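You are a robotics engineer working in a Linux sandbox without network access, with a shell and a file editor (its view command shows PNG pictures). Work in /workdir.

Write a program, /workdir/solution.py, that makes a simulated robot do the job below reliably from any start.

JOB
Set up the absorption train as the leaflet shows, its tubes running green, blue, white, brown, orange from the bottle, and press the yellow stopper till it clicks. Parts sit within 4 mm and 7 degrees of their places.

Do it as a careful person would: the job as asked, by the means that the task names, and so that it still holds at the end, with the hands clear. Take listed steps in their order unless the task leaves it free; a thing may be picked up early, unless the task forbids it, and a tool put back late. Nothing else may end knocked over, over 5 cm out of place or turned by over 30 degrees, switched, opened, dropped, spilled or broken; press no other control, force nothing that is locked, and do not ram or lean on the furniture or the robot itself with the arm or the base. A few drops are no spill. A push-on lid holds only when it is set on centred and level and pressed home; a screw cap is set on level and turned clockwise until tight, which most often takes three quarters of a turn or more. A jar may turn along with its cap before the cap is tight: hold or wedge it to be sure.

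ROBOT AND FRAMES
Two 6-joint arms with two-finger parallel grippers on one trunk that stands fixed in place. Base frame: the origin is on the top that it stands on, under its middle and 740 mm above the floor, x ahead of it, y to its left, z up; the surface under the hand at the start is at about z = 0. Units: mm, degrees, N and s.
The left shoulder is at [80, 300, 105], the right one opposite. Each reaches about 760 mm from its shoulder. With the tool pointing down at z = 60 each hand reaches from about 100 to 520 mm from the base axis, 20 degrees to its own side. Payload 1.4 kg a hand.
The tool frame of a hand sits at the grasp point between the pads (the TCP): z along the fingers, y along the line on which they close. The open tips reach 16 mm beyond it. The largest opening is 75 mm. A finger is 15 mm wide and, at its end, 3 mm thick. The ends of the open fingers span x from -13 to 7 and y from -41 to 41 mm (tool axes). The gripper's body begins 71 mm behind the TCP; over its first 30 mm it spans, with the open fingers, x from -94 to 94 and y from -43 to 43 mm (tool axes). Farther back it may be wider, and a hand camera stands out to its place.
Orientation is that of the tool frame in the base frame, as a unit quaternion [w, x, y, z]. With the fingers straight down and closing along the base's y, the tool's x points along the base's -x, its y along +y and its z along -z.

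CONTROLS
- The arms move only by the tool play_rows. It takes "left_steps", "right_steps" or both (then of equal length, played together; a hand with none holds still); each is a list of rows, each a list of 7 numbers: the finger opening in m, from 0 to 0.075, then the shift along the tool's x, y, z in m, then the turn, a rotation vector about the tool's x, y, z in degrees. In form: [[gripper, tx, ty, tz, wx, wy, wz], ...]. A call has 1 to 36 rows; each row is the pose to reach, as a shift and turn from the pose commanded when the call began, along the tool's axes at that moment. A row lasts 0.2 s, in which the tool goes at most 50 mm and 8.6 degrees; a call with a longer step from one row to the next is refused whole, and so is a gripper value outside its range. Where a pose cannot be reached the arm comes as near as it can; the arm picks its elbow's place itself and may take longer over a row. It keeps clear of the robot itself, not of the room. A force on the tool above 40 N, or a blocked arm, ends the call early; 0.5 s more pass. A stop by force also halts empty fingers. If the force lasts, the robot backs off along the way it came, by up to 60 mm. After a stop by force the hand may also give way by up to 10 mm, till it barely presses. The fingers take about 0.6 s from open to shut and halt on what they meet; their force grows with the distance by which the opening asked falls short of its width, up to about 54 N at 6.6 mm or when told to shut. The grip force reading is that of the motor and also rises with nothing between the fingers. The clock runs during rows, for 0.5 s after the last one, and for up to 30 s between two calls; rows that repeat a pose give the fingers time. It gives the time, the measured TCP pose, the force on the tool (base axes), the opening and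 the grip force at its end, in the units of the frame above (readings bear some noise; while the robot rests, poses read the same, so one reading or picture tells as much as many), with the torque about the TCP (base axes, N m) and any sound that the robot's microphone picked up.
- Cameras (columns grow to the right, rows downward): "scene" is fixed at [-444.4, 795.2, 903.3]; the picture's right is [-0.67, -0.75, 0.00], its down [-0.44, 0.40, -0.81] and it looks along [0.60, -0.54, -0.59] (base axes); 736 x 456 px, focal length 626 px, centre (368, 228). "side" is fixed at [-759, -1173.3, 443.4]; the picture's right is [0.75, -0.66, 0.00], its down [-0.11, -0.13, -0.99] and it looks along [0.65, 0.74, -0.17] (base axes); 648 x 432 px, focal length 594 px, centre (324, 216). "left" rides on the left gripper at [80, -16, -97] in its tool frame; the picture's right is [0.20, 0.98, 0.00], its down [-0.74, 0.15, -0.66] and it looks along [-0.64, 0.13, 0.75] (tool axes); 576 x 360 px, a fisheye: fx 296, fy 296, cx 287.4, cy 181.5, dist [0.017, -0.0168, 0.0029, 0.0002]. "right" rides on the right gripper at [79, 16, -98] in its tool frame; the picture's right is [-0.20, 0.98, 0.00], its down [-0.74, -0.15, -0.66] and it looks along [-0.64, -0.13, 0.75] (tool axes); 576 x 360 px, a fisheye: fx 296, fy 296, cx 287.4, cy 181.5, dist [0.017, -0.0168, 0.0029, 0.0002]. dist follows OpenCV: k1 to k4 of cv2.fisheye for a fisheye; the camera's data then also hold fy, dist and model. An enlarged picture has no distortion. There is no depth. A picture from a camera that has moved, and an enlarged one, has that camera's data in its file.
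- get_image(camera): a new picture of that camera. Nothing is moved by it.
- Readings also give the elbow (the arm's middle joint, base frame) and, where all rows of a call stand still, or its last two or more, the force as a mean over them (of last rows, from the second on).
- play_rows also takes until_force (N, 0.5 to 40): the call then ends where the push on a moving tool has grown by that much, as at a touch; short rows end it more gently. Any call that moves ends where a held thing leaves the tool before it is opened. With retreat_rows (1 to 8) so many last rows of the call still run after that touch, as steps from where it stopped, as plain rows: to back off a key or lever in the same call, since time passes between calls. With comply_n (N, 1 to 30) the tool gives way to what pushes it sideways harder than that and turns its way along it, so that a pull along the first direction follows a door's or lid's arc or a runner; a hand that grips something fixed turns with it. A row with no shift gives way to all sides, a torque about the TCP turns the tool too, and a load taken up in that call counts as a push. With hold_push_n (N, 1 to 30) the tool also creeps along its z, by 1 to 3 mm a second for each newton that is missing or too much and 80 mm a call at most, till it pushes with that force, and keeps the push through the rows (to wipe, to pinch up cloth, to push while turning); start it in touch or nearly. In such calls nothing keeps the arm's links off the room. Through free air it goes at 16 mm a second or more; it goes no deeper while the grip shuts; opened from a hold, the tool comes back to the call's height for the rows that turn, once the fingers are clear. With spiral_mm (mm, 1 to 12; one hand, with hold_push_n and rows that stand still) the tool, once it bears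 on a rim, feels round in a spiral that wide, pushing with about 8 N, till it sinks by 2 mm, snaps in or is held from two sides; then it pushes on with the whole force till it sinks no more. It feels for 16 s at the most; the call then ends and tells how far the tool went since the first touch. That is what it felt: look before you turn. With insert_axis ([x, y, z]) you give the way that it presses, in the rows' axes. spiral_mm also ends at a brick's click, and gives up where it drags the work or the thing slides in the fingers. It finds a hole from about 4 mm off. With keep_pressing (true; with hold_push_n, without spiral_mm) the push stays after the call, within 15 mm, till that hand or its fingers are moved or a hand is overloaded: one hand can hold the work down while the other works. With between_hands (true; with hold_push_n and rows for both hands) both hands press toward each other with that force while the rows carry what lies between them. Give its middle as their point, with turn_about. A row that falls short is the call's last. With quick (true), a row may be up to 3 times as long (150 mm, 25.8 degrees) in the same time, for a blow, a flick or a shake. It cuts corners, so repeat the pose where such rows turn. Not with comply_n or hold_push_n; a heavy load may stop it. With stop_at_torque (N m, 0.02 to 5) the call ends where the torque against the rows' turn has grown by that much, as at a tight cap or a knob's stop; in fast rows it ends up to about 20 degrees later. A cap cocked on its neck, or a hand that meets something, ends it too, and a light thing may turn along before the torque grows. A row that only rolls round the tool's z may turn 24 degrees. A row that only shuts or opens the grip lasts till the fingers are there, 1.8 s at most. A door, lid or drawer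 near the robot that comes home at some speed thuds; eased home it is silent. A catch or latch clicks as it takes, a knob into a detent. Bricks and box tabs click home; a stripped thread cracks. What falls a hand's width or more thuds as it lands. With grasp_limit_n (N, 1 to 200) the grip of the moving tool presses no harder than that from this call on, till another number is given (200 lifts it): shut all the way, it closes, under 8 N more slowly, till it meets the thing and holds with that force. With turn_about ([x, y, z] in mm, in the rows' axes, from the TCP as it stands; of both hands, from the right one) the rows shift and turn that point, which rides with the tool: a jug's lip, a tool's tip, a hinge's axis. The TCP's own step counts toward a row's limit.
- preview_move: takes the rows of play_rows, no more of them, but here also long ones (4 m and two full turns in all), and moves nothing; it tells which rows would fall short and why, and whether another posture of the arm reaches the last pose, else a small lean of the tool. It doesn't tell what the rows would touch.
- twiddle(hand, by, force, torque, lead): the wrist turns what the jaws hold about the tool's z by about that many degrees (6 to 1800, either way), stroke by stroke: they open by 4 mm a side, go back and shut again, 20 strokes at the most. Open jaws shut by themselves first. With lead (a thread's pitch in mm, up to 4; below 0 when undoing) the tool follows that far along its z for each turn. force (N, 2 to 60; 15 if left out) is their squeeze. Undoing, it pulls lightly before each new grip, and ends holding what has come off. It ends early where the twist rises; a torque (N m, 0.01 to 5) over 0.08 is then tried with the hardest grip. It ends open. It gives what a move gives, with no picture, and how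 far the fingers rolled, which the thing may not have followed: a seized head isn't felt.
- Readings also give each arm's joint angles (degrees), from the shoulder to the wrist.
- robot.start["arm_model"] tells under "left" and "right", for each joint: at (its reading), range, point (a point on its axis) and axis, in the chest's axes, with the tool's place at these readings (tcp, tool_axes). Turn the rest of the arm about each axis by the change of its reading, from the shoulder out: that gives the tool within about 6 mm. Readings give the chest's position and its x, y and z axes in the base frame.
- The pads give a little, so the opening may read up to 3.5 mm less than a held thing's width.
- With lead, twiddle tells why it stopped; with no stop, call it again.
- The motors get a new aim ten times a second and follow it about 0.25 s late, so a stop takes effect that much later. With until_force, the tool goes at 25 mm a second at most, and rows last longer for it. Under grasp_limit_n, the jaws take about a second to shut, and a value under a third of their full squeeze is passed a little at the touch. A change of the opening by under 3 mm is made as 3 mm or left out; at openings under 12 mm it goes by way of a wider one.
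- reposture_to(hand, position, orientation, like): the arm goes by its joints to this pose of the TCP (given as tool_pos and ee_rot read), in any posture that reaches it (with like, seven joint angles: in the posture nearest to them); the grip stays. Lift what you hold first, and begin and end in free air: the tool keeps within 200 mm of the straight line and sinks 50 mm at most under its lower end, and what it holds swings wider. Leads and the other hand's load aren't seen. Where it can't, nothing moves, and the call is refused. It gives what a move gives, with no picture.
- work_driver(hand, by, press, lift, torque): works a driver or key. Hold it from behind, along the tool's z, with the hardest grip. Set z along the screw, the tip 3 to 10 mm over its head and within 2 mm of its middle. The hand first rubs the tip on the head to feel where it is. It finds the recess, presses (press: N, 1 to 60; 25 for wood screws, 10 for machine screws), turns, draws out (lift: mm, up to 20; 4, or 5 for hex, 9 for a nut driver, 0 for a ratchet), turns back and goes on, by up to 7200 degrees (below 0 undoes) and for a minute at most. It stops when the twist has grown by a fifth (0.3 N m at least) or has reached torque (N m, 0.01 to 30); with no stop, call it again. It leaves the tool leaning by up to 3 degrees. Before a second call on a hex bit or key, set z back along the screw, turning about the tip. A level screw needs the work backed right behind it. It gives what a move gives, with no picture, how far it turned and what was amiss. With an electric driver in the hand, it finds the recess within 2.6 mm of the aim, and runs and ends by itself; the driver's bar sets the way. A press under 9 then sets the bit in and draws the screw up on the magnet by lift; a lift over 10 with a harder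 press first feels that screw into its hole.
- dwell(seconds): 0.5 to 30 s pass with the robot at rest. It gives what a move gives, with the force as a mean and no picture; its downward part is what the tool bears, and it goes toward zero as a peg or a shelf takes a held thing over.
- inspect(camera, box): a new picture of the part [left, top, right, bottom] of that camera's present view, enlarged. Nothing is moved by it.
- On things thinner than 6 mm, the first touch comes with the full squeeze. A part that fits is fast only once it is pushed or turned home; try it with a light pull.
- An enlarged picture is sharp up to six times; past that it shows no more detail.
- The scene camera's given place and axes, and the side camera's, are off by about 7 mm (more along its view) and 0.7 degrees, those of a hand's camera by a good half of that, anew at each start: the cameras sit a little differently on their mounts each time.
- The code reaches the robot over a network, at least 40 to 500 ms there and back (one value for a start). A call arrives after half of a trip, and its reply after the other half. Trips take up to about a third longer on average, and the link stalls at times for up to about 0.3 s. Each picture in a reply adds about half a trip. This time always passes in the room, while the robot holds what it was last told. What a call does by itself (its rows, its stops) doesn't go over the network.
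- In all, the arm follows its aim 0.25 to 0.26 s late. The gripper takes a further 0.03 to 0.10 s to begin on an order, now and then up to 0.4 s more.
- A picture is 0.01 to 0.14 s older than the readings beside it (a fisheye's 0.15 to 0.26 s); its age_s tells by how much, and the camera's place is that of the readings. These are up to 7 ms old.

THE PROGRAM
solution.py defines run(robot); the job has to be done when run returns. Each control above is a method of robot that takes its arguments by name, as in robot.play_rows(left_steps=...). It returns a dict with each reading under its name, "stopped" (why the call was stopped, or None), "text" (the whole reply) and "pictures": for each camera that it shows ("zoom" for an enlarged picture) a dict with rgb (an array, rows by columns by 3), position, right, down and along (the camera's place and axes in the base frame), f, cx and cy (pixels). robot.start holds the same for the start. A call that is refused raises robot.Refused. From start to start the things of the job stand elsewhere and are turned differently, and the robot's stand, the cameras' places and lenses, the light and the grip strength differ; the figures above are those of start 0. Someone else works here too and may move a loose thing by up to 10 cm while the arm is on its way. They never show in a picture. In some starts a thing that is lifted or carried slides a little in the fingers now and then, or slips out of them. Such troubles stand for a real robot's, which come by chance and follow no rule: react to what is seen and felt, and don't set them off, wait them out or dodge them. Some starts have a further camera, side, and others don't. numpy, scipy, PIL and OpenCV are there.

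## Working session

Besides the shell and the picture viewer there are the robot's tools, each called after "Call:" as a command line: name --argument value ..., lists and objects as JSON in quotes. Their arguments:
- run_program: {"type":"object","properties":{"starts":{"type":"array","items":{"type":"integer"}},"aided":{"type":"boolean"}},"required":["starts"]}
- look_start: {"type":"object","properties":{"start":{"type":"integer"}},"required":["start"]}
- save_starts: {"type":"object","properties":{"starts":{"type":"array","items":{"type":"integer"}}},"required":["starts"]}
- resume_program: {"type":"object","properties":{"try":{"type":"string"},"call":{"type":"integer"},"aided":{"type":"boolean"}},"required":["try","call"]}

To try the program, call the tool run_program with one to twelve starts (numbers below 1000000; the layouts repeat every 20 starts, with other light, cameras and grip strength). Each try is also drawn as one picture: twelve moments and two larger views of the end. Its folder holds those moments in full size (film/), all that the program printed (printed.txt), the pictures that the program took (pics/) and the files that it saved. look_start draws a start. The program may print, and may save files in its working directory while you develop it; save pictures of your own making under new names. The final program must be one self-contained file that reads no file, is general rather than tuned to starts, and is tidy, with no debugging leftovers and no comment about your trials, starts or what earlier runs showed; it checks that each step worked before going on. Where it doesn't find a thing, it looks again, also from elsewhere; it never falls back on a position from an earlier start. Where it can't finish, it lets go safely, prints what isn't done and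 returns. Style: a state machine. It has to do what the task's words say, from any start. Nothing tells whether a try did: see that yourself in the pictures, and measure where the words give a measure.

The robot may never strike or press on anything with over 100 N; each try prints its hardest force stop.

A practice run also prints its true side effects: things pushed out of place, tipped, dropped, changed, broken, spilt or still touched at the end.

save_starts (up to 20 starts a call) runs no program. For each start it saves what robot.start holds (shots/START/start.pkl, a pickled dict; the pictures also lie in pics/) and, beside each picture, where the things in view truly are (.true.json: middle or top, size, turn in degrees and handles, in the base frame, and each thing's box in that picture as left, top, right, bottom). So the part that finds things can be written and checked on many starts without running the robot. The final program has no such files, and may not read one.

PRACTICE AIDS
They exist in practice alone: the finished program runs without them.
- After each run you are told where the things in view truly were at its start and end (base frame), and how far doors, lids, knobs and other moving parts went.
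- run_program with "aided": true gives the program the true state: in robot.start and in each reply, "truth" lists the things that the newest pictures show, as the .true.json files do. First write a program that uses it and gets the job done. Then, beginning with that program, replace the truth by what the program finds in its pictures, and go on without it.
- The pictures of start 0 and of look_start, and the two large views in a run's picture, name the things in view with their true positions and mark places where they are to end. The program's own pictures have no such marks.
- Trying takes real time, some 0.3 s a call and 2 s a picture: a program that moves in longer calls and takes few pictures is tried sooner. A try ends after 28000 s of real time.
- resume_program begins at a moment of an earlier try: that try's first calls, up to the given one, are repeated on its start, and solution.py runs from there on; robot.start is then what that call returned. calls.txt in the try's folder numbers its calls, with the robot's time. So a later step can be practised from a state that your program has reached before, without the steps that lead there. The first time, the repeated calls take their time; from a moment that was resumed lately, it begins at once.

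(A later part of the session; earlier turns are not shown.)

```bash
cd /workdir && cat src/h_task.py
```

```text
# ----------------------------------------------------------------- the task

ORDER = ["green", "blue", "white", "brown", "orange"]
COLOURS = np.array([(68, 102, 76), (62, 72, 108), (165, 165, 155), (82, 67, 56), (138, 88, 54)])    # in that order
FILLING = np.vstack([circle(7, z, y=y) for y in (-NECK, NECK) for z in range(58, 88, 4)])           # points on it
FILLING_AXES = FILLING * (0, 0, 1) + np.sign(FILLING) * (0, NECK, 0)
IN_SLOT, IN_CUP = [0.5, 0.5, 0.7, 1, 1, 1], [0.4, 0.4, 0.3, 1.2, 1.2, 0.6]      # the play of a part in its holder
SQUEEZE = 50
MOST_TRIES = 8


def sunflower(index):
    """A point of an even pattern that widens round (0, 0)."""
    return np.sqrt(index) * np.array([np.cos(2.4 * index), np.sin(2.4 * index)])


def hues(colours):
    """The colours free of the camera's cast, with little weight on their brightness."""
    logs = np.log(np.array(colours) + 5)
    logs -= logs.mean(0)
    return logs - 0.7 * logs.mean(1, keepdims=True)


class Seat:
    """Where a part goes: a place in a holder, or one or two sockets given as (vessel, point)."""

    def __init__(self, holder, local, depth, sockets=()):
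        self.holder, self.local, self.depth, self.sockets = holder, local, depth, sockets

    def place(self):
        place = self.holder.place() @ self.local
        if len(self.sockets) == 2:
            first, second = [apply(vessel.place(), np.array([point]))[0] for vessel, point in self.sockets]
            along = unit(second - first)
            across = unit(np.cross(place[:3, 2], along))
            return pose(np.c_[along, across, np.cross(along, across)], (first + second) / 2)
        return place

    def rims(self):
        """Points just over the mouth or mouths."""
        spots = [vessel.place() @ shift(*point) for vessel, point in self.sockets] or [self.place()]
        return np.vstack([apply(spot, circle(9, self.depth + 1)) for spot in spots])

    def marks(self):
        """The things to look at in order to know the place, the largest first."""
        return list(dict.fromkeys(self.holder.lineage()[::-1] + [vessel for vessel, _ in self.sockets]))


class Step:
    """One part to put on its seat (or to press home there), with the grasp chosen for it."""

    def __init__(self, part, seat, lift, pressing=False):
        self.part, self.seat, self.lift, self.pressing = part, seat, lift, pressing
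        self.hover = BOTTLE_HOVER if part.shape is BOTTLE else HOVER
        self.grip = self.grasp = self.flip = self.source = None
        self.name, self.tries = ("pressing" if pressing else "placing") + " the " + part.name, 0

    def target(self):
        return self.seat.place() @ self.flip


class State(enum.Enum):
    SURVEY, APPROACH, GRASP, LIFT, CARRY, INSERT, PRESS, RELEASE, CHECK, NEXT = range(10)
    RETRY, PUT_BACK, SEARCH, GIVE_UP, DONE = range(10, 15)


class Assembly:
    """The state machine.  Each state is the method of that name, which gives the next state."""

    def __init__(self, robot):
        self.hands = Hands(robot)
        self.world, self.left, self.right = self.hands.world, self.hands.left, self.hands.right
        self.steps, self.state, self.arm = [], State.SURVEY, self.left
        self.surveys = 0

    def run(self):
        while self.state is not State.DONE:
            try:
                self.state = getattr(self, self.state.name.lower())()
            except (Trouble, self.hands.robot.Refused, np.linalg.LinAlgError) as trouble:
                print(f"{self.state.name.lower()}: {trouble}")
                self.state = State.DONE if self.state is State.GIVE_UP else State.RETRY

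    @property
    def step(self):
        return self.steps[0]

    # Finding things

    def add(self, name, shape, parent, local, sigmas, pivot=0.0):
        return self.world.put(Thing(name, shape, parent, local), parent, local, sigmas, pivot)

    def view_of(self, arm, points, eyes):
        """A picture of the points, from another side than the eyes so far."""
        points = points[RANDOM.integers(len(points), size=60)]
        for tool in viewpoints(arm, points, Space(self.world), eyes)[:3]:
            with contextlib.suppress(Trouble):
                self.hands.travel(arm, tool)
                break
        eyes.append((arm.place() @ arm.eye())[:3, 3])
        shot = self.hands.picture(arm)
        self.hands.sight_fingers(arm, shot)
        return shot

    def seek(self, arm, thing, reach, turned):
        """Search for a thing round the place where it is thought to be, till a second view bears it out."""
        world, eyes, local = self.world, [], thing.local
        centre = local
        for attempt in range(7):
            sigmas = np.array([reach, reach, 0, 0, 0, turned]) * (1 + 0.08 * attempt)
            world.put(thing, thing.parent, centre, sigmas)
            around = thing.skin() + RANDOM.uniform(-1, 1, thing.shape.skin.shape) * sigmas[:3]
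            found = world.locate(arm, self.view_of(arm, around, eyes), thing, anywhere=True)
            centre = thing.local if found else local
            if found and world.locate(arm, self.view_of(arm, thing.skin(), eyes), thing, least=0.64 - 0.025 * attempt):
                return
        world.put(thing, thing.parent, local, sigmas)
        raise Trouble(f"the {thing.name} wasn't found")

    def filling_colours(self, arm, shot, tube):
        """The colours at those points of a tube's filling that face the camera and aren't hidden."""
        view = self.world.view(arm, tube)
        points, outward = apply(view, FILLING), rotate(view, unit(FILLING - FILLING_AXES))
        points = points[(unit(points) * outward).sum(1) < -0.6]
        return shot.colours(points[self.world.unhidden(points, self.world.screens(arm, tube))])

    def name_tubes(self, tubes):
        """Tell the tubes by the colours of their fillings."""
        arm, samples, eyes = self.left, {tube: [] for tube in tubes}, []
        for _ in range(8):
            wanted = [tube for tube in tubes if len(samples[tube]) < 40] or tubes
            shot = self.view_of(arm, np.vstack([apply(tube.place(), FILLING) for tube in wanted]), eyes)
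            self.world.locate(arm, shot, self.stand)
            for tube in tubes:
                if self.world.locate(arm, shot, tube):
                    samples[tube] += list(self.filling_colours(arm, shot, tube))
            if min(map(len, samples.values())) >= 40:
                found = hues([np.median(samples[tube], axis=0) for tube in tubes])
                (miss, order), (next_miss, _) = sorted((norm(found[list(order)] - hues(COLOURS)), order)
                                                       for order in itertools.permutations(range(5)))[:2]
                if miss < 0.6 * next_miss:
                    for colour, index in zip(ORDER, order):
                        tubes[index].name = colour + " tube"
                    return [tubes[index] for index in order]
        raise Trouble("the tubes' colours couldn't be told")

    def park(self, arm):
        side = np.sign(arm.chain.foot[1])
        self.hands.travel(arm, shift(*arm.chain.foot) @ turn(z=35 * side) @ shift(270, 0, 250) @ pointing(0, 40))

    def refind(self, arm, thing):
        """Make sure of a thing's place, and search for it if it has been moved."""
        if not self.world.locate(arm, self.view_of(arm, thing.skin(), []), thing, least=0.55):
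            self.seek(arm, thing, 55, 30 if thing.shape is BOTTLE else 12)

    # Handling the part

    def holding(self):
        return self.step.part.parent is self.arm and self.arm.width > self.step.grip.width - 6

    def over_seat(self, height):
        """The tool's pose that holds the part this high over its seat."""
        return shift(z=height) @ self.step.target() @ inv(self.step.part.local)

    def height(self):
        """How high the held part is over its seat."""
        return (inv(self.step.target()) @ self.step.part.place())[2, 3]

    def raise_clear(self, seat, height):
        """If the held part is over that seat, raise it to this height."""
        offset = difference(seat.place(), self.step.part.place())
        if norm(offset[:2]) < 20 and offset[2] < height - 4:
            self.hands.glide(self.arm, shift(z=height - offset[2]) @ self.arm.place())

    def let_go(self, holder, local):
        """Open the fingers and withdraw; the part is taken to stay at that place in the holder."""
        step, arm = self.step, self.arm
        self.hands.set_opening(arm, step.grip.opening)
        arm.lead = np.zeros(6)
        self.world.put(step.part, holder, local, [1, 1, 1.5, 1.5, 1.5, 1.5], step.seat.depth)
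        self.hands.glide(arm, shift(z=1.2 * step.hover) @ arm.place())

    def set_down(self):
        """Lower the held part till it rests on something."""
        for _ in range(25):
            goal = shift(z=-12) @ self.arm.place()
            if not self.hands.guide(self.arm, [goal], 4) or difference(goal, self.arm.place())[2] > 8:
                return

    def look_at_seat(self):
        """Find the held part and its seat in one picture.  Gives whether the seat showed."""
        step, part = self.step, self.step.part
        if not self.holding():
            raise Trouble(f"the {part.name} has slipped out")
        mouth = apply(step.target(), part.shape.skin[part.shape.skin[:, 2] < step.seat.depth]) + (0, 0, -10)
        focus = None if step.seat.depth > PLUG else np.vstack([mouth, part.skin()])
        self.world.loosen(part, [0.3, 0.3, 0.3, 0.5, 0.5, 0.5], step.grip.point[2])
        seen = self.hands.look(self.arm, step.seat.marks() + [part], focus)[1]
        if part not in seen:
            raise Trouble(f"the {part.name} isn't seen in the hand")
        return len(seen) > 1

    def lower_in(self):
        """Lower the part through its seat's mouth, a little aside on later tries.  Gives whether it went in."""
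        step, top = self.step, self.step.seat.depth
        aside = shift(*0.9 * sunflower(step.tries))
        self.hands.settle(self.arm, aside @ self.over_seat(top + 3), step.part.local)
        self.hands.guide(self.arm, [aside @ self.over_seat(max(top - 22, 0))], 4)
        return self.height() < top - 7

    def tipped(self, pivot, height, inset, leans):
        """The tool's pose that holds the part turned about its point pivot, which is set in toward the axis."""
        tipped = shift(*pivot - inset * np.sign(pivot) * (1, 1, 0)) @ turn(*leans) @ shift(*-pivot)
        return shift(z=height) @ self.step.target() @ tipped @ inv(self.step.part.local)

    def tip_in(self):
        """The bottle's pocket is tight: put a corner in, slide it to the walls, and right the bottle along them."""
        arm, tip, top = self.arm, self.step.part.local, self.step.seat.depth
        side, twist = (-1, 1)[self.step.tries % 2], (0, 0, -1.2, 1.2, 1.2, -1.2)[self.step.tries % 6]

        def cornered(depth, inset, lean):
            return self.tipped(np.array([20 * side, -31, 0]), top - depth, inset, (0.7 * lean, side * lean, twist))

        self.hands.settle(arm, cornered(-4, 4, 8), tip)
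        self.look_at_seat()
        self.hands.settle(arm, cornered(-4, 4, 8), tip)
        self.hands.settle(arm, cornered(3, 4, 8), tip, rounds=2)
        self.hands.guide(arm, [cornered(3.5, -5, 8), cornered(16, -4, 5.5)], 2)
        if self.height() < top - 2:
            self.hands.guide(arm, [cornered(22, -2, 1.5)], 2)
        return self.height() < top - 7

    def peck_in(self):
        """Feel for the hole in the lower plate, with the bottle leaning a little differently each time."""
        mouth = UP * (self.step.seat.depth - RACK_LEDGE)
        for peck in range(24):
            leans = 0.42 * sunflower(peck)
            self.hands.guide(self.arm, [self.tipped(mouth, RACK_LEDGE + rise, 0, leans) for rise in (5, -9)], 4)
            if self.height() < RACK_LEDGE - 3:
                return True
        return False

    # States

    def survey(self):
        """Find the holders and the parts, and list the steps in the leaflet's order.

        The search for the tube stand begins before the left arm, and each further one beside what was found last.
        """
        left, right = self.left, self.right
        self.world.things.clear()
        self.surveys += 1
        for arm in (left, right):
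            if self.surveys > 1:
                self.park(arm)
            else:
                outward = heading(arm.read[:3, 3] - arm.chain.foot)
                self.hands.play(arm, between(arm.command, shift(*arm.read[:2, 3], 205) @ pointing(outward, 28), 25, 7))
        across = turn(z=-90)
        self.stand = self.add("tube stand", STAND, None, shift(350, 390) @ across, np.zeros(6))
        tubes = [self.add("tube", TUBE, self.stand, slot, IN_SLOT, 40) for slot in STAND_SLOTS]
        self.seek(left, self.stand, 65, 6)
        bottle = self.add("bottle", BOTTLE, self.stand, shift(0, -115, TRAY_FLOOR), np.zeros(6))
        self.seek(left, bottle, 30, 10)
        tubes = self.name_tubes(tubes)
        self.rack = self.add("rack", RACK, None, shift(270, self.stand.place()[1, 3] - 330) @ across, np.zeros(6))
        self.seek(left, self.rack, 55, 6)
        self.park(left)
        self.tray = self.add("tray", TRAY, None, self.rack.place() @ shift(325, 35), np.zeros(6))
        bridges = [self.add("bridge", BRIDGE, self.tray, shift(*cup, 5), IN_CUP, PLUG) for cup in BRIDGE_CUPS]
        guard, funnel, stopper = [
            self.add(name, shape, self.tray, shift(*cup, 5), IN_CUP[:5] + [0], PLUG) for name, shape, cup in
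            (("guard tube", GUARD, GUARD_CUP), ("funnel", FUNNEL, FUNNEL_CUP), ("stopper", STOPPER, STOPPER_CUP))]
        self.seek(right, self.tray, 45, 8)
        eyes = []
        shares = [self.world.locate(right, self.view_of(right, self.rack.skin(), eyes), self.rack) for _ in range(2)]
        if not any(shares):
            self.seek(right, self.rack, 45, 8)
        self.world.unknown_below = 0.0
        self.park(right)

        vessels, neck = [bottle] + tubes, HEIGHT - PLUG
        for index, vessel in enumerate(vessels):
            seat = Seat(self.rack, shift((index - 2.5) * PITCH, 0, RACK_FLOOR), RACK_TOP - RACK_FLOOR)
            self.steps.append(Step(vessel, seat, BOTTLE_HOVER if vessel is bottle else STAND_TOP + 10))
        for bridge, index in zip(bridges, (1, 3, 0, 2, 4)):
            y = NECK if index % 2 else -NECK
            sockets = [(vessel, (0, y, neck)) for vessel in vessels[index:index + 2]]
            seat = Seat(self.rack, shift((index - 2) * PITCH, y, RACK_FLOOR + neck), PLUG, sockets)
            bridge.name = "-".join(vessel.name.split()[0] for vessel, _ in sockets) + " bridge"
            self.steps.append(Step(bridge, seat, HOVER))
        for part, holder, local in ((guard, tubes[-1], shift(0, NECK, neck)), (funnel, bottle, shift(0, NECK, neck)),
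                                    (stopper, funnel, shift(z=104 - PLUG))):
            self.steps.append(Step(part, Seat(holder, local, PLUG), HOVER))
        self.steps.append(Step(stopper, self.steps[-1].seat, 0, pressing=True))
        return State.APPROACH

    def approach(self):
        """Choose a grasp, go over it and find the part anew."""
        step, part = self.step, self.step.part
        choice = choose_grasp(self.world, part, step.lift, step.seat, self.arm, step.pressing, 2 * step.tries)
        if choice is None:
            raise Trouble(f"no grasp found for the {part.name}")
        step.grip, step.grasp, step.flip = choice.grip, choice.tool, choice.flip
        if choice.arm is not self.arm:
            self.park(self.arm)
        self.arm = arm = choice.arm
        arm.opening = step.grip.opening
        self.hands.travel(arm, shift(z=step.hover) @ part.place() @ step.grasp)
        if part not in self.hands.look(arm, part.lineage()[::-1], part.skin())[1]:
            raise Trouble(f"the {part.name} isn't where it was")
        return State.GRASP

    def grasp(self):
        """Come down round the part, look once more, and shut the fingers on it."""
        step, arm, part = self.step, self.arm, self.step.part
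        self.hands.settle(arm, shift(z=HOVER) @ part.place() @ step.grasp, within=3)
        self.hands.glide(arm, part.place() @ step.grasp)
        shot, seen = self.hands.look(arm, [part], part.skin())
        if not seen:
            raise Trouble(f"the {part.name} isn't between the fingers")
        self.hands.sight_fingers(arm, shot)
        self.hands.settle(arm, part.place() @ step.grasp, within=1.6)
        step.source, held = Seat(part.parent, part.local, step.lift), inv(arm.place()) @ part.place()
        self.hands.set_opening(arm, 0, grasp_limit_n=SQUEEZE)
        if not -4.5 < arm.width - step.grip.width < 2.5:
            raise Trouble(f"the fingers didn't close on the {part.name}")
        self.world.put(part, arm, held, [1.2, 1.2, 1.2, 2, 2, 2], step.grip.point[2])
        return State.PRESS if step.pressing else State.LIFT

    def lift(self):
        """Draw the part straight up out of its holder, and see how it sits in the hand."""
        step, arm, part = self.step, self.arm, self.step.part
        self.hands.glide(arm, shift(z=step.lift) @ arm.place())
        if not (self.holding() and self.hands.look(arm, [part], part.skin())[1]):
            raise Trouble(f"the {part.name} isn't in the hand")
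        self.raise_clear(step.source, step.lift)
        return State.CARRY

    def carry(self):
        """Bring the part to where the camera sees it together with its seat."""
        step, arm = self.step, self.arm
        goal = self.over_seat(step.seat.depth + ENTRY + 5 * (step.tries % 3))
        if step.seat.depth > PLUG:
            goal = shift(*-45 * unit(goal[:2, 2])) @ goal
        self.hands.travel(arm, goal)
        if not self.look_at_seat():
            raise Trouble(f"the place for the {step.part.name} isn't seen")
        return State.INSERT

    def insert(self):
        """Line the part up, put it in, and see that it is home."""
        step, arm, part = self.step, self.arm, self.step.part
        self.hands.glide(arm, self.over_seat(step.seat.depth + 12))
        self.look_at_seat()
        if not (self.tip_in() and self.peck_in() if part.shape is BOTTLE else self.lower_in()):
            raise Trouble(f"the {part.name} doesn't go in")
        self.hands.guide(arm, [self.over_seat(height) for height in (15, -8) if height < self.height() or height < 0])
        self.look_at_seat()
        if self.height() > 3.5:
            raise Trouble(f"the {part.name} doesn't go home")
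        return State.RELEASE

    def press(self):
        """Bear down on the held stopper till it clicks."""
        if not self.hands.press(self.arm):
            raise Trouble("the stopper didn't click")
        return State.RELEASE

    def release(self):
        """Leave the part on its seat."""
        step = self.step
        self.hands.guide(self.arm, [shift(z=-2) @ self.arm.place()])
        self.let_go(step.seat.holder, inv(step.seat.holder.place()) @ step.target())
        step.lift = step.seat.depth + ENTRY
        return State.CHECK

    def check(self):
        """See that the part sits within 4 mm and 7 degrees of its place."""
        step, arm, part = self.step, self.arm, self.step.part
        if part not in self.hands.look(arm, step.seat.marks() + [part], part.skin())[1]:
            raise Trouble(f"the {part.name} isn't on its seat")
        middle = shift(*part.shape.skin.mean(0))
        offset = difference(step.target() @ middle, part.place() @ middle)
        if norm(offset[:3]) > 4 or norm(offset[3:]) > 7:
            raise Trouble(f"the {part.name} doesn't sit right")
        return State.NEXT

    def next(self):
        """Go on to the next step; after the last, take the hand clear."""
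        self.steps.pop(0)
        if not self.steps:
            self.park(self.arm)
        return State.APPROACH if self.steps else State.DONE

    def retry(self):
        """Get clear after trouble, and take the step up again."""
        if not self.steps:
            return State.SURVEY if self.surveys < 2 else State.GIVE_UP
        step, part = self.step, self.step.part
        step.tries += 1
        if step.tries > MOST_TRIES + 2:
            return State.GIVE_UP
        if self.holding() and not step.pressing:
            self.raise_clear(step.seat, step.seat.depth + ENTRY)
            self.raise_clear(step.source, step.lift)
            self.world.loosen(part, [1.5, 1.5, 1.5, 2, 2, 2], step.grip.point[2])
            return State.CARRY if step.tries % 4 and step.tries < MOST_TRIES else State.PUT_BACK
        if part.parent is self.arm:
            self.let_go(step.source.holder, step.source.local)
        elif step.grip and norm(difference(self.arm.place(), part.place() @ step.grasp)[:3]) < 22:
            self.let_go(part.parent, part.local)
        return State.SEARCH

    def put_back(self):
        """Return the part to where it was taken from, which frees the hand for a search and a new grasp."""
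        step, arm, part = self.step, self.arm, self.step.part
        self.hands.travel(arm, shift(z=step.lift) @ step.source.place() @ inv(part.local))
        self.hands.look(arm, step.source.marks() + [part])
        aside = shift(*1.3 * sunflower(step.tries % 4), step.lift - 10)
        self.hands.settle(arm, aside @ step.source.place() @ inv(part.local), part.local)
        self.set_down()
        if difference(step.source.place(), part.place())[2] > 6:
            raise Trouble(f"the {part.name} doesn't go back")
        self.let_go(step.source.holder, step.source.local)
        return State.SEARCH

    def search(self):
        """Find the part again: it or its holder or the rack may have been moved."""
        step, part = self.step, self.step.part
        if step.tries >= MOST_TRIES:
            return State.GIVE_UP
        self.refind(self.arm, part.lineage()[-1])
        if part.shape is BOTTLE:
            self.refind(self.arm, part)
        if step.tries > 1:
            self.refind(self.arm, self.rack)
        return State.APPROACH

    def give_up(self):
        """Tell what is left, and leave the hands empty and clear."""
        print("Not done:", ", ".join(step.name for step in self.steps) or "all; the kit wasn't found")
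        if self.arm.opening == 0:
            self.set_down()
            self.let_go(None, self.step.part.place())
        self.park(self.arm)
        return State.DONE


def run(robot):
    Assembly(robot).run()
```

```bash
cd /workdir && cat src/d_arm.py src/g_motion.py
```

```text
# --------------------------------------------------------------------- arms

JOINTS = [0, 1, 3, 4, 5, 6]
STIFFNESS = np.array([80, 80, 80, 10, 10, 10])      # N m per radian that a joint is held back
WIDE_OPEN = 75.0
BULGES = np.array([(80, 0, -97), (0, 0, -85), (0, 0, 0)])       # camera, body and fingers, in the tool's frame
BERTHS = np.array([72, 100, 90])                                # how far these keep from the arm's own upper arm


class Chain:
    """Kinematics of one arm, for many postures at once."""

    def __init__(self, start, side):
        model = start["arm_model"][side]
        chest = pose(np.transpose(start["chest axes"]), start["chest position"])
        self.zero = np.array(model["at"])[JOINTS]
        self.limits = np.array(model["range"])[JOINTS]
        self.points = apply(chest, np.array(model["point"])[JOINTS])
        self.axes = unit(rotate(chest, np.array(model["axis"])[JOINTS]))
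        self.tool = chest @ pose(np.transpose(model["tool_axes"]), model["tcp"])
        self.foot = self.points[0] * (1, 1, 0)

    def forward(self, angles):
        """Tool poses, and the points and axes of the joints."""
        link, points, axes = np.tile(np.eye(4), (len(angles), 1, 1)), [], []
        for point, axis, turned in zip(self.points, self.axes, (angles - self.zero).T):
            points.append(link[:, :3, :3] @ point + link[:, :3, 3])
            axes.append(link[:, :3, :3] @ axis)
            joint = exp(np.outer(turned, np.r_[0, 0, 0, axis]))
            joint[:, :3, 3] = point - joint[:, :3, :3] @ point
            link = link @ joint
        return link @ self.tool, np.stack(points, 1), np.stack(axes, 1)

    def solve(self, goals):
        """Joint angles for the poses, and how many degrees they keep from the limits (below 0: out of reach)."""
        wrist = goals[:, :3, 3] - 165 * goals[:, :3, 2]
        outward = heading((goals[:, :3, 3] + 3 * wrist - 4 * self.foot).T)
        roll = (outward - heading(goals[:, :3, 1].T) + 270) % 360 - 180
        sense = self.axes[0, 2]
        angles = np.tile([0.0, 20, 70, 55, 90, 0], (len(goals), 1))
        angles[:, 0], angles[:, 5] = sense * outward, sense * np.clip(roll, -110, 110)
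        for _ in range(22):
            tools, points, axes = self.forward(angles)
            turned = Rotation.from_matrix(goals[:, :3, :3] @ tools[:, :3, :3].swapaxes(1, 2)).as_rotvec()
            error = np.c_[goals[:, :3, 3] - tools[:, :3, 3], 200 * turned]
            if np.abs(error).max() < 0.05:
                break
            slopes = np.concatenate([np.cross(axes, tools[:, None, :3, 3] - points), 200 * axes], axis=2)
            step = np.linalg.solve(slopes @ slopes.swapaxes(1, 2) + 30 * np.eye(6), slopes @ error[..., None])[..., 0]
            angles += np.degrees(step / np.maximum(1, np.abs(step).max(1, keepdims=True) / 0.35))
        return angles, np.where(norm(error, axis=1) < 1, self.room(angles), -30)

    def room(self, angles):
        """About how many degrees the arm keeps from its joints' limits, from full stretch and from itself."""
        tools, points, _ = self.forward(angles)
        spots, upper = apply(tools, BULGES) - points[:, 1:2], unit(points[:, 2:3] - points[:, 1:2])
        gaps = norm(spots - (spots * upper).sum(-1, keepdims=True).clip(0, 260) * upper, axis=2) - BERTHS
        slack = norm(points[:, [1, 3]] - points[:, 2:3], axis=2).sum(1) - norm(points[:, 3] - points[:, 1], axis=1) - 6
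        return np.c_[angles - self.limits[:, 0], self.limits[:, 1] - angles, gaps / 2, slack / 2].min(1)

    def bearing(self, angles, force):
        """The joint angles to command for a tool that is held up at these angles to bear down with the force."""
        tools, points, axes = self.forward(angles)
        torques = np.cross(axes, tools[:, None, :3, 3] - points)[..., 2] * -force / 1000
        return angles + np.degrees(torques / STIFFNESS)

    def loads(self, angles):
        """Rough torques (N m) of the arm's own weight about its joints."""
        tools, points, axes = self.forward(angles)
        ends = np.concatenate([points[:, 1:], (tools[:, :3, 3] - 50 * tools[:, :3, 2])[:, None]], axis=1)
        middles, torques = (points + ends) / 2, np.zeros(angles.shape)
        for link, mass in enumerate((0, 1.3, 1.0, 0.4, 0.35, 0.6)):
            levers = middles[:, link, None] - points[:, :link + 1]
            torques[:, :link + 1] += (np.cross(levers, (0, 0, -0.0098 * mass)) * axes[:, :link + 1]).sum(-1)
        return torques


class Arm:
    """An arm's readings, and the errors that lie between them and the truth."""

    BASE, OFFSET, SAG, MOUNT, REST = slice(0, 6), slice(6, 12), slice(12, 18), slice(18, 24), slice(24, 30)
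    DOUBT = np.r_[6, 6, 6, 0.3, 0.3, 0.3, 1.5, 1.5, 1.5, 2.5, 2.5, 2.5, 0, 0.2, 0.2, 0.8, 0.8, 0,
                  4, 4, 4, 0.25, 0.25, 0.25, 0.8, 0.8, 0.8, 0.3, 0.3, 0.3]
    parent = None

    def __init__(self, start, side):
        self.name, self.chain = side, Chain(start, side)
        self.errors = np.zeros(len(self.DOUBT))
        self.take(start)
        self.fisheye = Shot(start["pictures"][side])
        self.lens, self.command = inv(self.read) @ self.fisheye.place, self.read
        self.opening, self.seen_at, self.lead = WIDE_OPEN, self.angles, np.zeros(6)

    def take(self, reply):
        w, x, y, z = reply[self.name + "_ee_rot"]
        self.read = pose(Rotation.from_quat([x, y, z, w]).as_matrix(), reply[self.name + "_tool_pos"])
        self.angles = np.array(reply[self.name + "_joint angles"])[JOINTS]
        self.width = reply[self.name + "_width"]

    def learn_lead(self):
        """Note by how much the command has to lead the tool in free air."""
        self.lead = self.lead + 0.65 * (difference(self.read, self.command) - self.lead)

    def truth(self, reads, angles):
        """Where the tool truly is at these readings."""
        bent = angles + self.errors[self.OFFSET] + self.errors[self.SAG] * self.chain.loads(angles)
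        correction = self.chain.forward(bent)[0] @ inv(self.chain.forward(angles)[0])
        return exp(self.errors[self.BASE]) @ correction @ reads @ exp(self.errors[self.REST])

    def readings_for(self, goals):
        """The readings that put the tool truly at the goals, and the room left in the joints."""
        reads = inv(self.place() @ inv(self.read)) @ goals
        for _ in range(2):
            angles, room = self.chain.solve(reads)
            reads = reads @ inv(self.truth(reads, angles)) @ goals
        return reads, room

    def place(self):
        return self.truth(self.read[None], self.angles[None])[0]

    def eye(self):
        """The camera in the tool's frame."""
        return displaced(self.lens, self.errors[self.MOUNT])

    def nudge(self, step):
        self.errors = self.errors + step

    def hull(self, opening):
        """Points on the hand's surface, in the tool's frame."""
        finger = FINGER_SKIN + (0, opening / 2, 0)
        return np.vstack([finger, finger * (1, -1, 1), BODY_SKIN, apply(self.eye(), CAMERA_SKIN)])


# --------------------------------------------------------- moving and looking

class Hands:
    """Moves the arms to true poses and takes pictures into the world model."""

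    def __init__(self, robot):
        self.robot = robot
        self.left, self.right = Arm(robot.start, "left"), Arm(robot.start, "right")
        self.world = World([self.left, self.right])
        self.heard = ""

    def play(self, arm, commands, **options):
        """Command the poses row by row.  Gives whether the arm got through them."""
        for first in range(0, len(commands), 36):
            part = np.array(commands[first:first + 36])
            steps = log(inv(arm.command) @ part) / (1000, 1000, 1000, 1, 1, 1)
            rows = np.c_[np.full(len(part), arm.opening / 1000), steps].tolist()
            reply = self.robot.play_rows(**{arm.name + "_steps": rows}, **options)
            arm.take(reply)
            self.world.arm_moved(arm)
            self.heard = reply.get("heard", "")
            if reply["stopped"] or any("out of reach" in key for key in reply):
                arm.command = arm.read
                return False
            arm.command = part[-1]
        return True

    def set_opening(self, arm, opening, **options):
        arm.opening = opening
        self.play(arm, [arm.command] * 3, **options)

    def rest(self, arm):
        """Wait till the arm has stopped swinging."""
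        for _ in range(4):
            before = arm.read
            self.play(arm, [arm.command])
            if norm(difference(before, arm.read)[:3]) < 1:
                return

    def move_freely(self, arm, commands):
        """Play a move that should meet nothing, and give way if it does.  Gives whether the arm got through."""
        if not self.play(arm, commands):
            return False
        if norm((difference(arm.read, arm.command) - arm.lead)[:3]) > 24:
            self.play(arm, between(arm.command, displaced(arm.read, arm.lead), 20, 5))
            raise Trouble(f"the {arm.name} arm was held back")
        arm.learn_lead()
        return True

    @staticmethod
    def rows_to(arm, goals, stride, swing, ease=0):
        """The poses to command for the tool to go straight from goal to goal."""
        commands = [arm.command]
        for read in arm.readings_for(np.array(goals))[0]:
            commands += list(between(commands[-1], displaced(read, arm.lead), stride, swing, ease))
        return commands[1:]

    def travel(self, arm, goal):
        """Go to the goal by a clear way."""
        points = [arm.hull(max(arm.width, arm.opening))]
        points += [apply(thing.local, thing.shape.skin) for thing in self.world.things if thing.parent is arm]
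        ways = (find_way(arm, goal, Space(self.world), np.vstack(points)[::2], margin) for margin in (22, 16, 11))
        way = next(filter(None, ways), None)
        if way is None:
            raise Trouble(f"no clear way for the {arm.name} arm")
        commands = self.rows_to(arm, way, 32, 7, ease=2)
        if not self.move_freely(arm, commands + commands[-1:]) and norm(difference(arm.place(), goal)[:3]) > 10:
            raise Trouble(f"the {arm.name} arm was stopped on its way")

    def guide(self, arm, goals, stride=8):
        """Command the tool straight from goal to goal.  What it meets holds it back, as on a spring."""
        return self.play(arm, self.rows_to(arm, goals, stride, 3))

    def glide(self, arm, goal):
        """Go straight to the goal through free air."""
        self.move_freely(arm, self.rows_to(arm, between(arm.place(), goal, 14, 2.5, ease=2), 20, 3))

    def settle(self, arm, goal, tip=np.eye(4), within=1.0, rounds=5):
        """Work the joints' friction out, till the point tip on the tool is where the goal puts it."""
        for _ in range(rounds):
            miss = difference(arm.place() @ tip, goal @ tip)
            if norm(miss[:3]) < within and norm(miss[3:]) < within:
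                return
            self.glide(arm, goal)

    def press(self, arm):
        """Bear straight down, harder and harder, till something snaps home.  Gives whether it did."""
        start, trim = arm.read, np.zeros(6)
        angles = arm.chain.solve(start[None])[0]
        for force in range(6, HARDEST_PRESS + 1, 2):
            command = arm.chain.forward(arm.chain.bearing(angles, force) + trim)[0][0]
            through = self.play(arm, list(between(arm.command, command, 10, 3)) + [command])
            snapped = "snap" in self.heard or "click" in self.heard
            if snapped or not through:
                break
            upright = displaced(start, np.r_[0, 0, arm.read[2, 3] - start[2, 3], 0, 0, 0])
            solved = arm.chain.solve(np.array([upright, arm.read]))[0]
            trim += 0.6 * (solved[0] - solved[1])
        self.play(arm, between(arm.command, shift(z=-5) @ start, 10, 3))
        return snapped

    def picture(self, arm, focus=None):
        """A picture of the hand's camera, enlarged round the points focus (base frame) if they allow it."""
        self.rest(arm)
        if focus is not None:
            pixels = arm.fisheye.pixels(apply(inv(arm.place() @ arm.eye()), focus)).clip(0, arm.fisheye.size)
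            side = int(np.clip(np.ptp(pixels, axis=0).max() + 40, 150, arm.fisheye.size[1] - 2))
            corner = ((pixels.min(0) + pixels.max(0) - side) / 2).clip(1, arm.fisheye.size - side - 1).astype(int)
            box = [*corner.tolist(), *(corner + side).tolist()]
            return Shot(self.robot.inspect(camera=arm.name, box=box)["pictures"]["zoom"])
        return Shot(self.robot.get_image(camera=arm.name)["pictures"][arm.name])

    def look(self, arm, things, focus=None):
        """Take a picture and fit the things to it.  Gives the picture and those things that showed."""
        shot = self.picture(arm, focus)
        return shot, [thing for thing in things if self.world.locate(arm, shot, thing)]

    def sight_fingers(self, arm, shot):
        """Find the camera's place on the hand from the fingertips."""
        arm.fingers.shape = Fingers(arm.width)
        return self.world.locate(arm, shot, arm.fingers, least=0.6)
```

```bash
cd /workdir && cat src/f_planning.py
```

```text
# ----------------------------------------------------------------- planning

HOVER = 30.0            # height over a grasp from which the hand comes down, and to which it withdraws
BOTTLE_HOVER = 50.0     # the same for the bottle, whose necks stand between the fingers
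HARDEST_PRESS = 32
ENTRY = 15.0            # height over a seat's mouth to which a part is carried


class Trouble(Exception):
    """A step didn't work out."""


class Space:
    """The free space over the bench."""

    AMPLE = 22.0

    def __init__(self, world, ignored=None):
        standing = [thing for thing in world.things if thing is not ignored and thing.parent not in world.arms]
        self.tree = cKDTree(np.vstack([TRUNK_SKIN] + [thing.skin() for thing in standing]))
        self.floor = world.unknown_below

    def clearance(self, tools, points):
        """For each tool pose, how far the points that ride with the tool keep from everything."""
        placed = apply(tools, points)
        distance = self.tree.query(placed, distance_upper_bound=self.AMPLE)[0]
        return np.minimum(np.minimum(distance, placed[..., 2] - self.floor).min(-1), self.AMPLE)


def scattered(arm, start, goal, count):
    """Poses above and around the joints' way, some of them leaning outward, which lets the arm reach higher."""
    first, last = arm.chain.solve(np.array([start, goal]))[0]
    places = arm.chain.forward(first + RANDOM.uniform(-0.3, 1.3, (count, 1)).clip(0, 1) * (last - first))[0]
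    scatter = RANDOM.choice((0, 0.4, 1, 1), (count, 1))
    shifts = np.c_[RANDOM.uniform((-130, -80), (130, 80), (count, 2)) * scatter, 150 * RANDOM.random(count) ** 1.5]
    leans = unit(np.cross(places[:, :3, 3] - arm.chain.foot, UP)) * RANDOM.uniform(-10, 25, (count, 1)).clip(0)
    steps = np.c_[shifts, leans] * np.linspace(0.45, 1.15, count)[:, None]
    return [displaced(place, step) for place, step in zip(places, steps)]


def find_way(arm, goal, space, points, margin):
    """The corners of a clear way that the arm can go, or None.  Two trees of ways grow till they meet."""
    ends = np.array([arm.place(), goal])
    tight, cramped = np.minimum(space.clearance(ends, points), 8), np.maximum(arm.readings_for(ends)[1], -1)

    def free(poses):
        distances = norm(poses[:, None, :3, 3] - ends[:, :3, 3], axis=2)
        need = np.minimum((tight + 0.2 * distances).min(1), margin) - 2.5
        good = arm.readings_for(poses)[1] > np.minimum((cramped + 0.03 * distances).min(1), 2) - 1
        good[good] = space.clearance(poses[good], points) > need[good]
        return good

    def linked(a, b):
        path = between(a, b, 11, 5)
        return norm(difference(a, b)[3:]) < 150 and free(path[::4]).all() and free(path).all()

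    def nearest(tree, place):
        return min(tree, key=lambda branch: norm(branch[-1][:3, 3] - place[:3, 3]))

    if linked(*ends):
        return [goal]
    trees = [[ends[0]]], [[goal]]
    aims = np.array(scattered(arm, *ends, 700))
    for aim in aims[free(aims)]:
        branches = [nearest(tree, aim) for tree in trees]
        links = [linked(branch[-1], aim) for branch in branches]
        if all(links):
            way, corners = [ends[0]], branches[0][1:] + [aim] + branches[1][::-1]
            while corners:
                farthest = next((k for k in range(len(corners) - 1, 0, -1) if linked(way[-1], corners[k])), 0)
                way, corners = way + [corners[farthest]], corners[farthest + 1:]
            return way[1:]
        for tree, branch, link in zip(trees, branches, links):
            tree += [branch + [aim]] * int(link)
    return None


def viewpoints(arm, points, space, earlier):
    """Tool poses that show the points beyond the fingertips, unlike the earlier eyes did.  The best come first."""
    spot, hull = points.mean(0), arm.hull(WIDE_OPEN)
    low, high = (arm.chain.limits + (8, -8)).T

    def costs(tools):
        eyes = tools @ arm.eye()
        pixels = arm.fisheye.pixels(apply(inv(eyes), points))
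        shown = arm.fisheye.inside(pixels, 8) & (pixels[..., 1] < 0.56 * arm.fisheye.size[1])
        sides = eyes[:, :3, 3] - spot
        total = 25 * (1 - shown.mean(1)) + 0.015 * norm(pixels.mean(1) - arm.fisheye.middle * (1, 0.6), axis=1)
        total += 0.025 * np.abs(norm(sides, axis=1) - 220) + 0.15 * np.abs(angle(sides, UP) - 45)
        total += 0.025 * norm(log(inv(arm.place()) @ tools)[:, 3:], axis=1)
        total += np.maximum(0, angle(tools[:, :3, 2], -UP) - 55) + np.maximum(0, space.floor + 50 - tools[:, 2, 3])
        total += np.maximum(0, 170 - norm(tools[:, :2, 3] - arm.chain.foot[:2], axis=1))
        return total + sum(0.25 * np.maximum(0, 40 - angle(sides, eye - spot)) for eye in earlier[-3:])

    angles = RANDOM.uniform(low, high, (8000, 6))
    angles = angles[np.argsort(costs(arm.chain.forward(angles)[0]))[:60]]
    for stride in (15, 10, 7, 5):
        tried = (angles[:, None] + stride * RANDOM.normal(size=(60, 30, 6)) * (np.arange(30) > 0)[:, None])
        tried = tried.clip(low, high)
        angles = tried[np.arange(60), costs(arm.chain.forward(np.vstack(tried))[0]).reshape(60, 30).argmin(1)]
    tools = arm.chain.forward(angles)[0]
    tools = tools[np.argsort(costs(tools))]
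    return tools[(arm.readings_for(tools)[1] > 2) & (space.clearance(tools, hull) > 15)]


class Grip:
    """A way to hold a part: the point held, its width, the spot on the pads, and the hand's directions."""

    def __init__(self, point, width, pad, azimuths, tilts, cost=0.0):
        self.point, self.width, self.opening = np.array(point, float), width, min(width + 16, WIDE_OPEN)
        options = list(itertools.product(azimuths, tilts))
        self.tools = np.array([shift(*point) @ pointing(*option) @ shift(*-np.array(pad)) for option in options])
        self.costs = np.array([cost + 0.1 * tilt for _, tilt in options])


AROUND = np.arange(0, 360, 7.5)
SOCKET_GRIPS = [Grip((0, side * NECK, HEIGHT - 7), 21, (0, 0, 4), AROUND[:24] + half, range(25, 56, 5), 3 * far)
                for side in (-1, 1) for half in (0, 180) for far in [(side > 0) == (half == 0)]]
GRIPS = {
    TUBE: SOCKET_GRIPS,
    BOTTLE: SOCKET_GRIPS + [Grip((0, 0, 86), 40, (0, 0, 0), (90, 270), np.arange(0, 41, 2.5), -12),
                            Grip((0, 0, 86), 62, (0, 0, 0), (0, 180), np.arange(0, 41, 2.5), -6)],
    BRIDGE: [Grip((0, 0, 44), 13, (-3, 0, 2), (0, 180), np.arange(35, 61, 1.25))],
    GUARD: [Grip((0, 0, 62), 18, (0, 0, 4), AROUND, range(30, 71, 5))],
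    FUNNEL: [Grip((0, 0, 70), 34, (0, 0, 2), AROUND, range(30, 66, 5))],
    STOPPER: [Grip((0, 0, 27), 16, (1, 0, 11), AROUND, np.arange(30, 66, 2.5))],
}


def raised(place, heights):
    return np.array([shift(z=height) @ place for height in heights])


def hidden_share(arm, world, tool, points):
    """The share of the points (base frame) that the arm's camera can't see from this tool pose."""
    back = inv(tool @ arm.eye())
    screens = [(back @ thing.place(), [piece for piece in thing.shape.pieces if piece.hides]) for thing in world.things]
    points = apply(back, points)
    return 1 - (world.unhidden(points, screens) & arm.fisheye.inside(arm.fisheye.pixels(points))).mean()


class Grasp:
    """An arm, a grip, the tool's pose in the part's frame, and the part's turn on its seat."""

    def __init__(self, arm, grip, tool, flip, cost):
        self.arm, self.grip, self.tool, self.flip, self.cost = arm, grip, tool, flip, cost


def give(arm, reads):
    """How far the command must run ahead of the tool for the hardest press; endless if the joints don't allow it."""
    angles = arm.chain.bearing(arm.chain.solve(reads)[0], HARDEST_PRESS)
    distance = norm((arm.chain.forward(angles)[0] - reads)[:, :3, 3], axis=1)
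    return np.where(arm.chain.room(angles) > 0, distance, np.inf)


def choose_grasp(world, part, lift, seat, usual, pressing=False, whim=0):
    """The best grasp that is in reach and clear at both ends and keeps the seat in view, or None.

    Chance adds up to whim to each grasp's cost, so that a step that has failed is tried another way.
    """
    space, options = Space(world, part), []
    for arm, grip, half_turns in itertools.product(world.arms, GRIPS[part.shape], (0, 1)[:1 + (part.shape is BRIDGE)]):
        flip = turn(z=180 * half_turns)
        stations = raised(part.place(), (0, HOVER, lift))
        if not pressing:
            stations = np.vstack([stations, raised(seat.place() @ flip, (0, HOVER, seat.depth + ENTRY))])
        tools = stations @ grip.tools[:, None]
        outward = (tools[:, :, :2, 2] * unit(tools[:, :, :2, 3] - arm.chain.foot[:2])).sum(-1)
        near = np.flatnonzero(outward.min(1) > -0.3)
        if len(near):
            reads, rooms = arm.readings_for(tools[near].reshape(-1, 4, 4))
            rooms = rooms.reshape(len(near), -1).min(1)
            costs = grip.costs[near] + np.interp(rooms, (0, 3, 9), (9, 3, 0)) + 4 * half_turns + 2 * (arm is not usual)
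            costs += RANDOM.uniform(0, whim, len(costs))
            if pressing:
                costs += 0.1 * give(arm, reads[::len(stations)])
            options += [(Grasp(arm, grip, grip.tools[i], flip, cost), tools[i])
                        for i, room, cost in zip(near, rooms, costs) if room > 0 and cost < np.inf]
    best = None
    for grasp, tools in sorted(options, key=lambda option: option[0].cost):
        if best and grasp.cost > best.cost:
            break
        clearance = space.clearance(tools, grasp.arm.hull(grasp.grip.opening)).min()
        if clearance > 2:
            grasp.cost += np.interp(clearance, (2, 4, 11), (14, 5.6, 0))
            if not pressing:
                blind = 10 if seat.holder.shape is RACK else 20     # the rack shows even where its slot doesn't
                hidden = hidden_share(grasp.arm, world, tools[-1], seat.rims())
                grasp.cost += np.interp(hidden, (0, 0.7, 1), (0, 7, blind))
            best = grasp if best is None or grasp.cost < best.cost else best
    return best
```

```bash
cd /workdir && cat src/e_world.py
```

```text
# -------------------------------------------------------------- world model

PICTURE_DOUBT = np.array([0.12, 0.12, 0.35, 0.2, 0.2, 0.1])     # of one fit, in camera axes
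FOUND = 0.42                                                    # share of a model's edges that must show
SLIDE = np.array([8, 0, 8, 0, 8, 0])                            # what a part may do between the pads, in tool axes


class Thing:
    """Something with a shape, posed in the frame of its parent: a holder, a hand or the table (None)."""

    def __init__(self, name, shape, parent, local):
        self.name, self.shape, self.parent, self.local = name, shape, parent, local

    def place(self):
        return self.local if self.parent is None else self.parent.place() @ self.local

    def skin(self):
        return apply(self.place(), self.shape.skin)

    def nudge(self, step):
        self.local = self.local @ exp(step)

    def lineage(self):
        return [self] + (self.parent.lineage() if isinstance(self.parent, Thing) else [self.parent] * bool(self.parent))


class World:
    """The arms and the things, with one covariance over all their errors."""

    def __init__(self, arms):
        self.arms, self.things, self.slots = arms, [], {}
        self.doubt = np.zeros((0, 0))
        self.unknown_below = 135.0
        for arm in arms:
            arm.fingers = Thing("fingers", None, arm, np.eye(4))
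            self.reset(arm, arm.DOUBT)
            self.reset(arm.fingers, np.zeros(6))

    def reset(self, owner, sigmas):
        """Forget what is known of the owner's errors, down to these standard deviations."""
        if owner not in self.slots:
            self.slots[owner] = np.arange(len(sigmas)) + len(self.doubt)
            self.doubt = np.pad(self.doubt, (0, len(sigmas)))
        slots = self.slots[owner]
        self.doubt[slots], self.doubt[:, slots] = 0, 0
        self.loosen(owner, sigmas)

    def loosen(self, owner, sigmas, pivot=0.0):
        """Allow for a further change; a thing turns about the height pivot on its axis."""
        spread = np.diag(np.array(sigmas, float))
        spread[0, 4], spread[1, 3] = -np.radians(sigmas[4]) * pivot, np.radians(sigmas[3]) * pivot
        self.doubt[np.ix_(self.slots[owner], self.slots[owner])] += spread @ spread.T

    def put(self, thing, parent, local, sigmas, pivot=0.0):
        thing.parent, thing.local = parent, local
        if thing not in self.things:
            self.things.append(thing)
        self.reset(thing, np.zeros(6))
        self.loosen(thing, sigmas, pivot)
        return thing

    def arm_moved(self, arm):
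        """The unexplained rest of an arm's error fades as its posture changes."""
        kept = np.exp(-max(norm(arm.angles - arm.seen_at), 0.5) / 30)
        slots = self.slots[arm][arm.REST]
        arm.errors[arm.REST] *= kept
        self.doubt[slots] *= kept
        self.doubt[:, slots] *= kept
        self.doubt[slots, slots] += (1 - kept ** 2) * arm.DOUBT[arm.REST] ** 2
        arm.seen_at = arm.angles

    @staticmethod
    def view(arm, thing):
        """The thing in the frame of the arm's camera."""
        if thing.parent is arm:
            return inv(arm.eye()) @ thing.local
        return inv(arm.place() @ arm.eye()) @ thing.place()

    def screens(self, arm, thing):
        """Every piece that may hide the thing from the arm's camera, each with its pose there."""
        solids = [(self.view(arm, other), other.shape.pieces) for other in self.things if other is not thing]
        solids.append((inv(arm.eye()), Fingers(arm.width + 1).pieces + HAND_BODY[:1]))
        return [(view, [piece for piece in pieces if piece.hides]) for view, pieces in solids]

    @staticmethod
    def unhidden(points, screens):
        """Which of the points (camera axes) have no piece before them."""
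        shown, rays = np.ones(len(points), bool), unit(points)
        for view, pieces in screens:
            back = inv(view)
            local = apply(back, points)
            for piece in pieces:
                centre = view[:3, :3] @ piece.centre + view[:3, 3]
                near = shown & (centre @ centre - (rays @ centre) ** 2 < piece.radius ** 2)
                if near.any():
                    shown[near] = ~piece.blocks(back[:3, 3], local[near])
        return shown

    def edges(self, shot, thing, view, screens, anywhere=False):
        """The edge points of the thing, and of what it holds if asked anywhere, that show in this view."""
        members = [other for other in self.things if other.parent is thing] if anywhere else []
        parts = [(np.eye(4), thing.shape)] + [(other.local, other.shape) for other in members]
        rows = []
        for local, shape in parts:
            found = shape.edges(inv(view @ local)[:3, 3], 5 / shot.focal)
            rows.append(np.c_[apply(local, found[:, :3]), rotate(local, found[:, 3:6]), found[:, 6:]])
        rows = np.vstack(rows)
        if screens is not None:
            rows = rows[shot.inside(shot.pixels(apply(view, rows[:, :3])))]
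        own = [(view @ local, [piece for piece in shape.pieces if piece.hides]) for local, shape in parts]
        return rows[self.unhidden(apply(view, rows[:, :3]), own + (screens or []))]

    def dependence(self, arm, thing):
        """The errors on which the camera's view of the thing depends, and how much it does on each."""
        view, owners, slopes = self.view(arm, thing), list(dict.fromkeys([arm] + thing.lineage())), []
        for owner in owners:
            for step in 0.01 * np.eye(len(self.slots[owner])):
                owner.nudge(step)
                slopes.append(log(inv(view) @ self.view(arm, thing)) / 0.01)
                owner.nudge(-step)
        return np.concatenate([self.slots[owner] for owner in owners]), np.transpose(slopes)

    def fit(self, arm, shot, thing, doubt, screens, anywhere):
        """The step that lays the thing on the picture, its covariance, and the share and number of edges found."""
        view, wider = self.view(arm, thing), block_diag(doubt, 1)
        pinched = thing.parent is arm and thing.shape in SOFT
        squash = inv(thing.local) @ np.diag([0, -0.02, 0, 0]) @ thing.local * pinched

        def views(steps):
            return view @ exp(steps[..., :6]) @ (np.eye(4) + (1.5 + steps[..., 6, None, None]) * squash)

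        def edges_at(tried):
            return self.edges(shot, thing, tried, screens, anywhere)

        edges = self.edges(shot, thing, view, None if anywhere else screens, anywhere)
        fits = [shot.polish(views, wider, step, edges_at) for step in shot.search(views, wider, edges)]
        step, left, share, count = max(fits, key=lambda fit: fit[2] * fit[3] - 0.5 * fit[0] @ inv(wider) @ fit[0])
        likely = count >= 14 and step[:6] @ inv(doubt) @ step[:6] < 60
        return step[:6], left[:6, :6], share * likely, count * likely

    def locate(self, arm, shot, thing, anywhere=False, least=FOUND):
        """Fit the thing to the picture and take that in.  Gives the share of its edges that showed, or 0."""
        view, (slots, slopes) = self.view(arm, thing), self.dependence(arm, thing)
        screens = self.screens(arm, thing)[-1 if anywhere else 0:] if thing in self.things else []
        edges = self.edges(shot, thing, view, None if anywhere else screens, anywhere)
        if len(edges) < 12:
            return 0.0
        centre = shift(*apply(view, edges[:, :3]).mean(0))
        scale = np.r_[np.full(3, centre[2, 3] / 140), 1, 1, 1]
        bias = log(inv(view) @ centre @ exp(np.diag(PICTURE_DOUBT * scale)) @ inv(centre) @ view)
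        doubt = slopes @ self.doubt[np.ix_(slots, slots)] @ slopes.T + bias.T @ bias
        step, left, share, count = self.fit(arm, shot, thing, doubt, screens, anywhere)
        if thing.parent is arm and thing in self.things and share < 0.8:
            slide = log(inv(thing.local) @ exp(0.01 * np.diag(SLIDE)) @ thing.local) / 0.01
            slid = self.fit(arm, shot, thing, doubt + slide.T @ slide, screens, anywhere)
            if slid[2] > max(share + 0.06, least) and slid[3] > count:
                (step, left, share, count), doubt = slid, doubt + slide.T @ slide
                self.doubt[np.ix_(self.slots[thing], self.slots[thing])] += slide.T @ slide
        if share < least:
            return 0.0
        gain = self.doubt[:, slots] @ slopes.T @ inv(doubt)
        self.doubt = self.doubt - gain @ (doubt - left) @ gain.T
        expected = view @ exp(slopes @ gain[slots] @ step)
        for _ in range(2):
            for owner, own in self.slots.items():
                owner.nudge(gain[own] @ step)
            step = log(inv(self.view(arm, thing)) @ expected)
        return share
```

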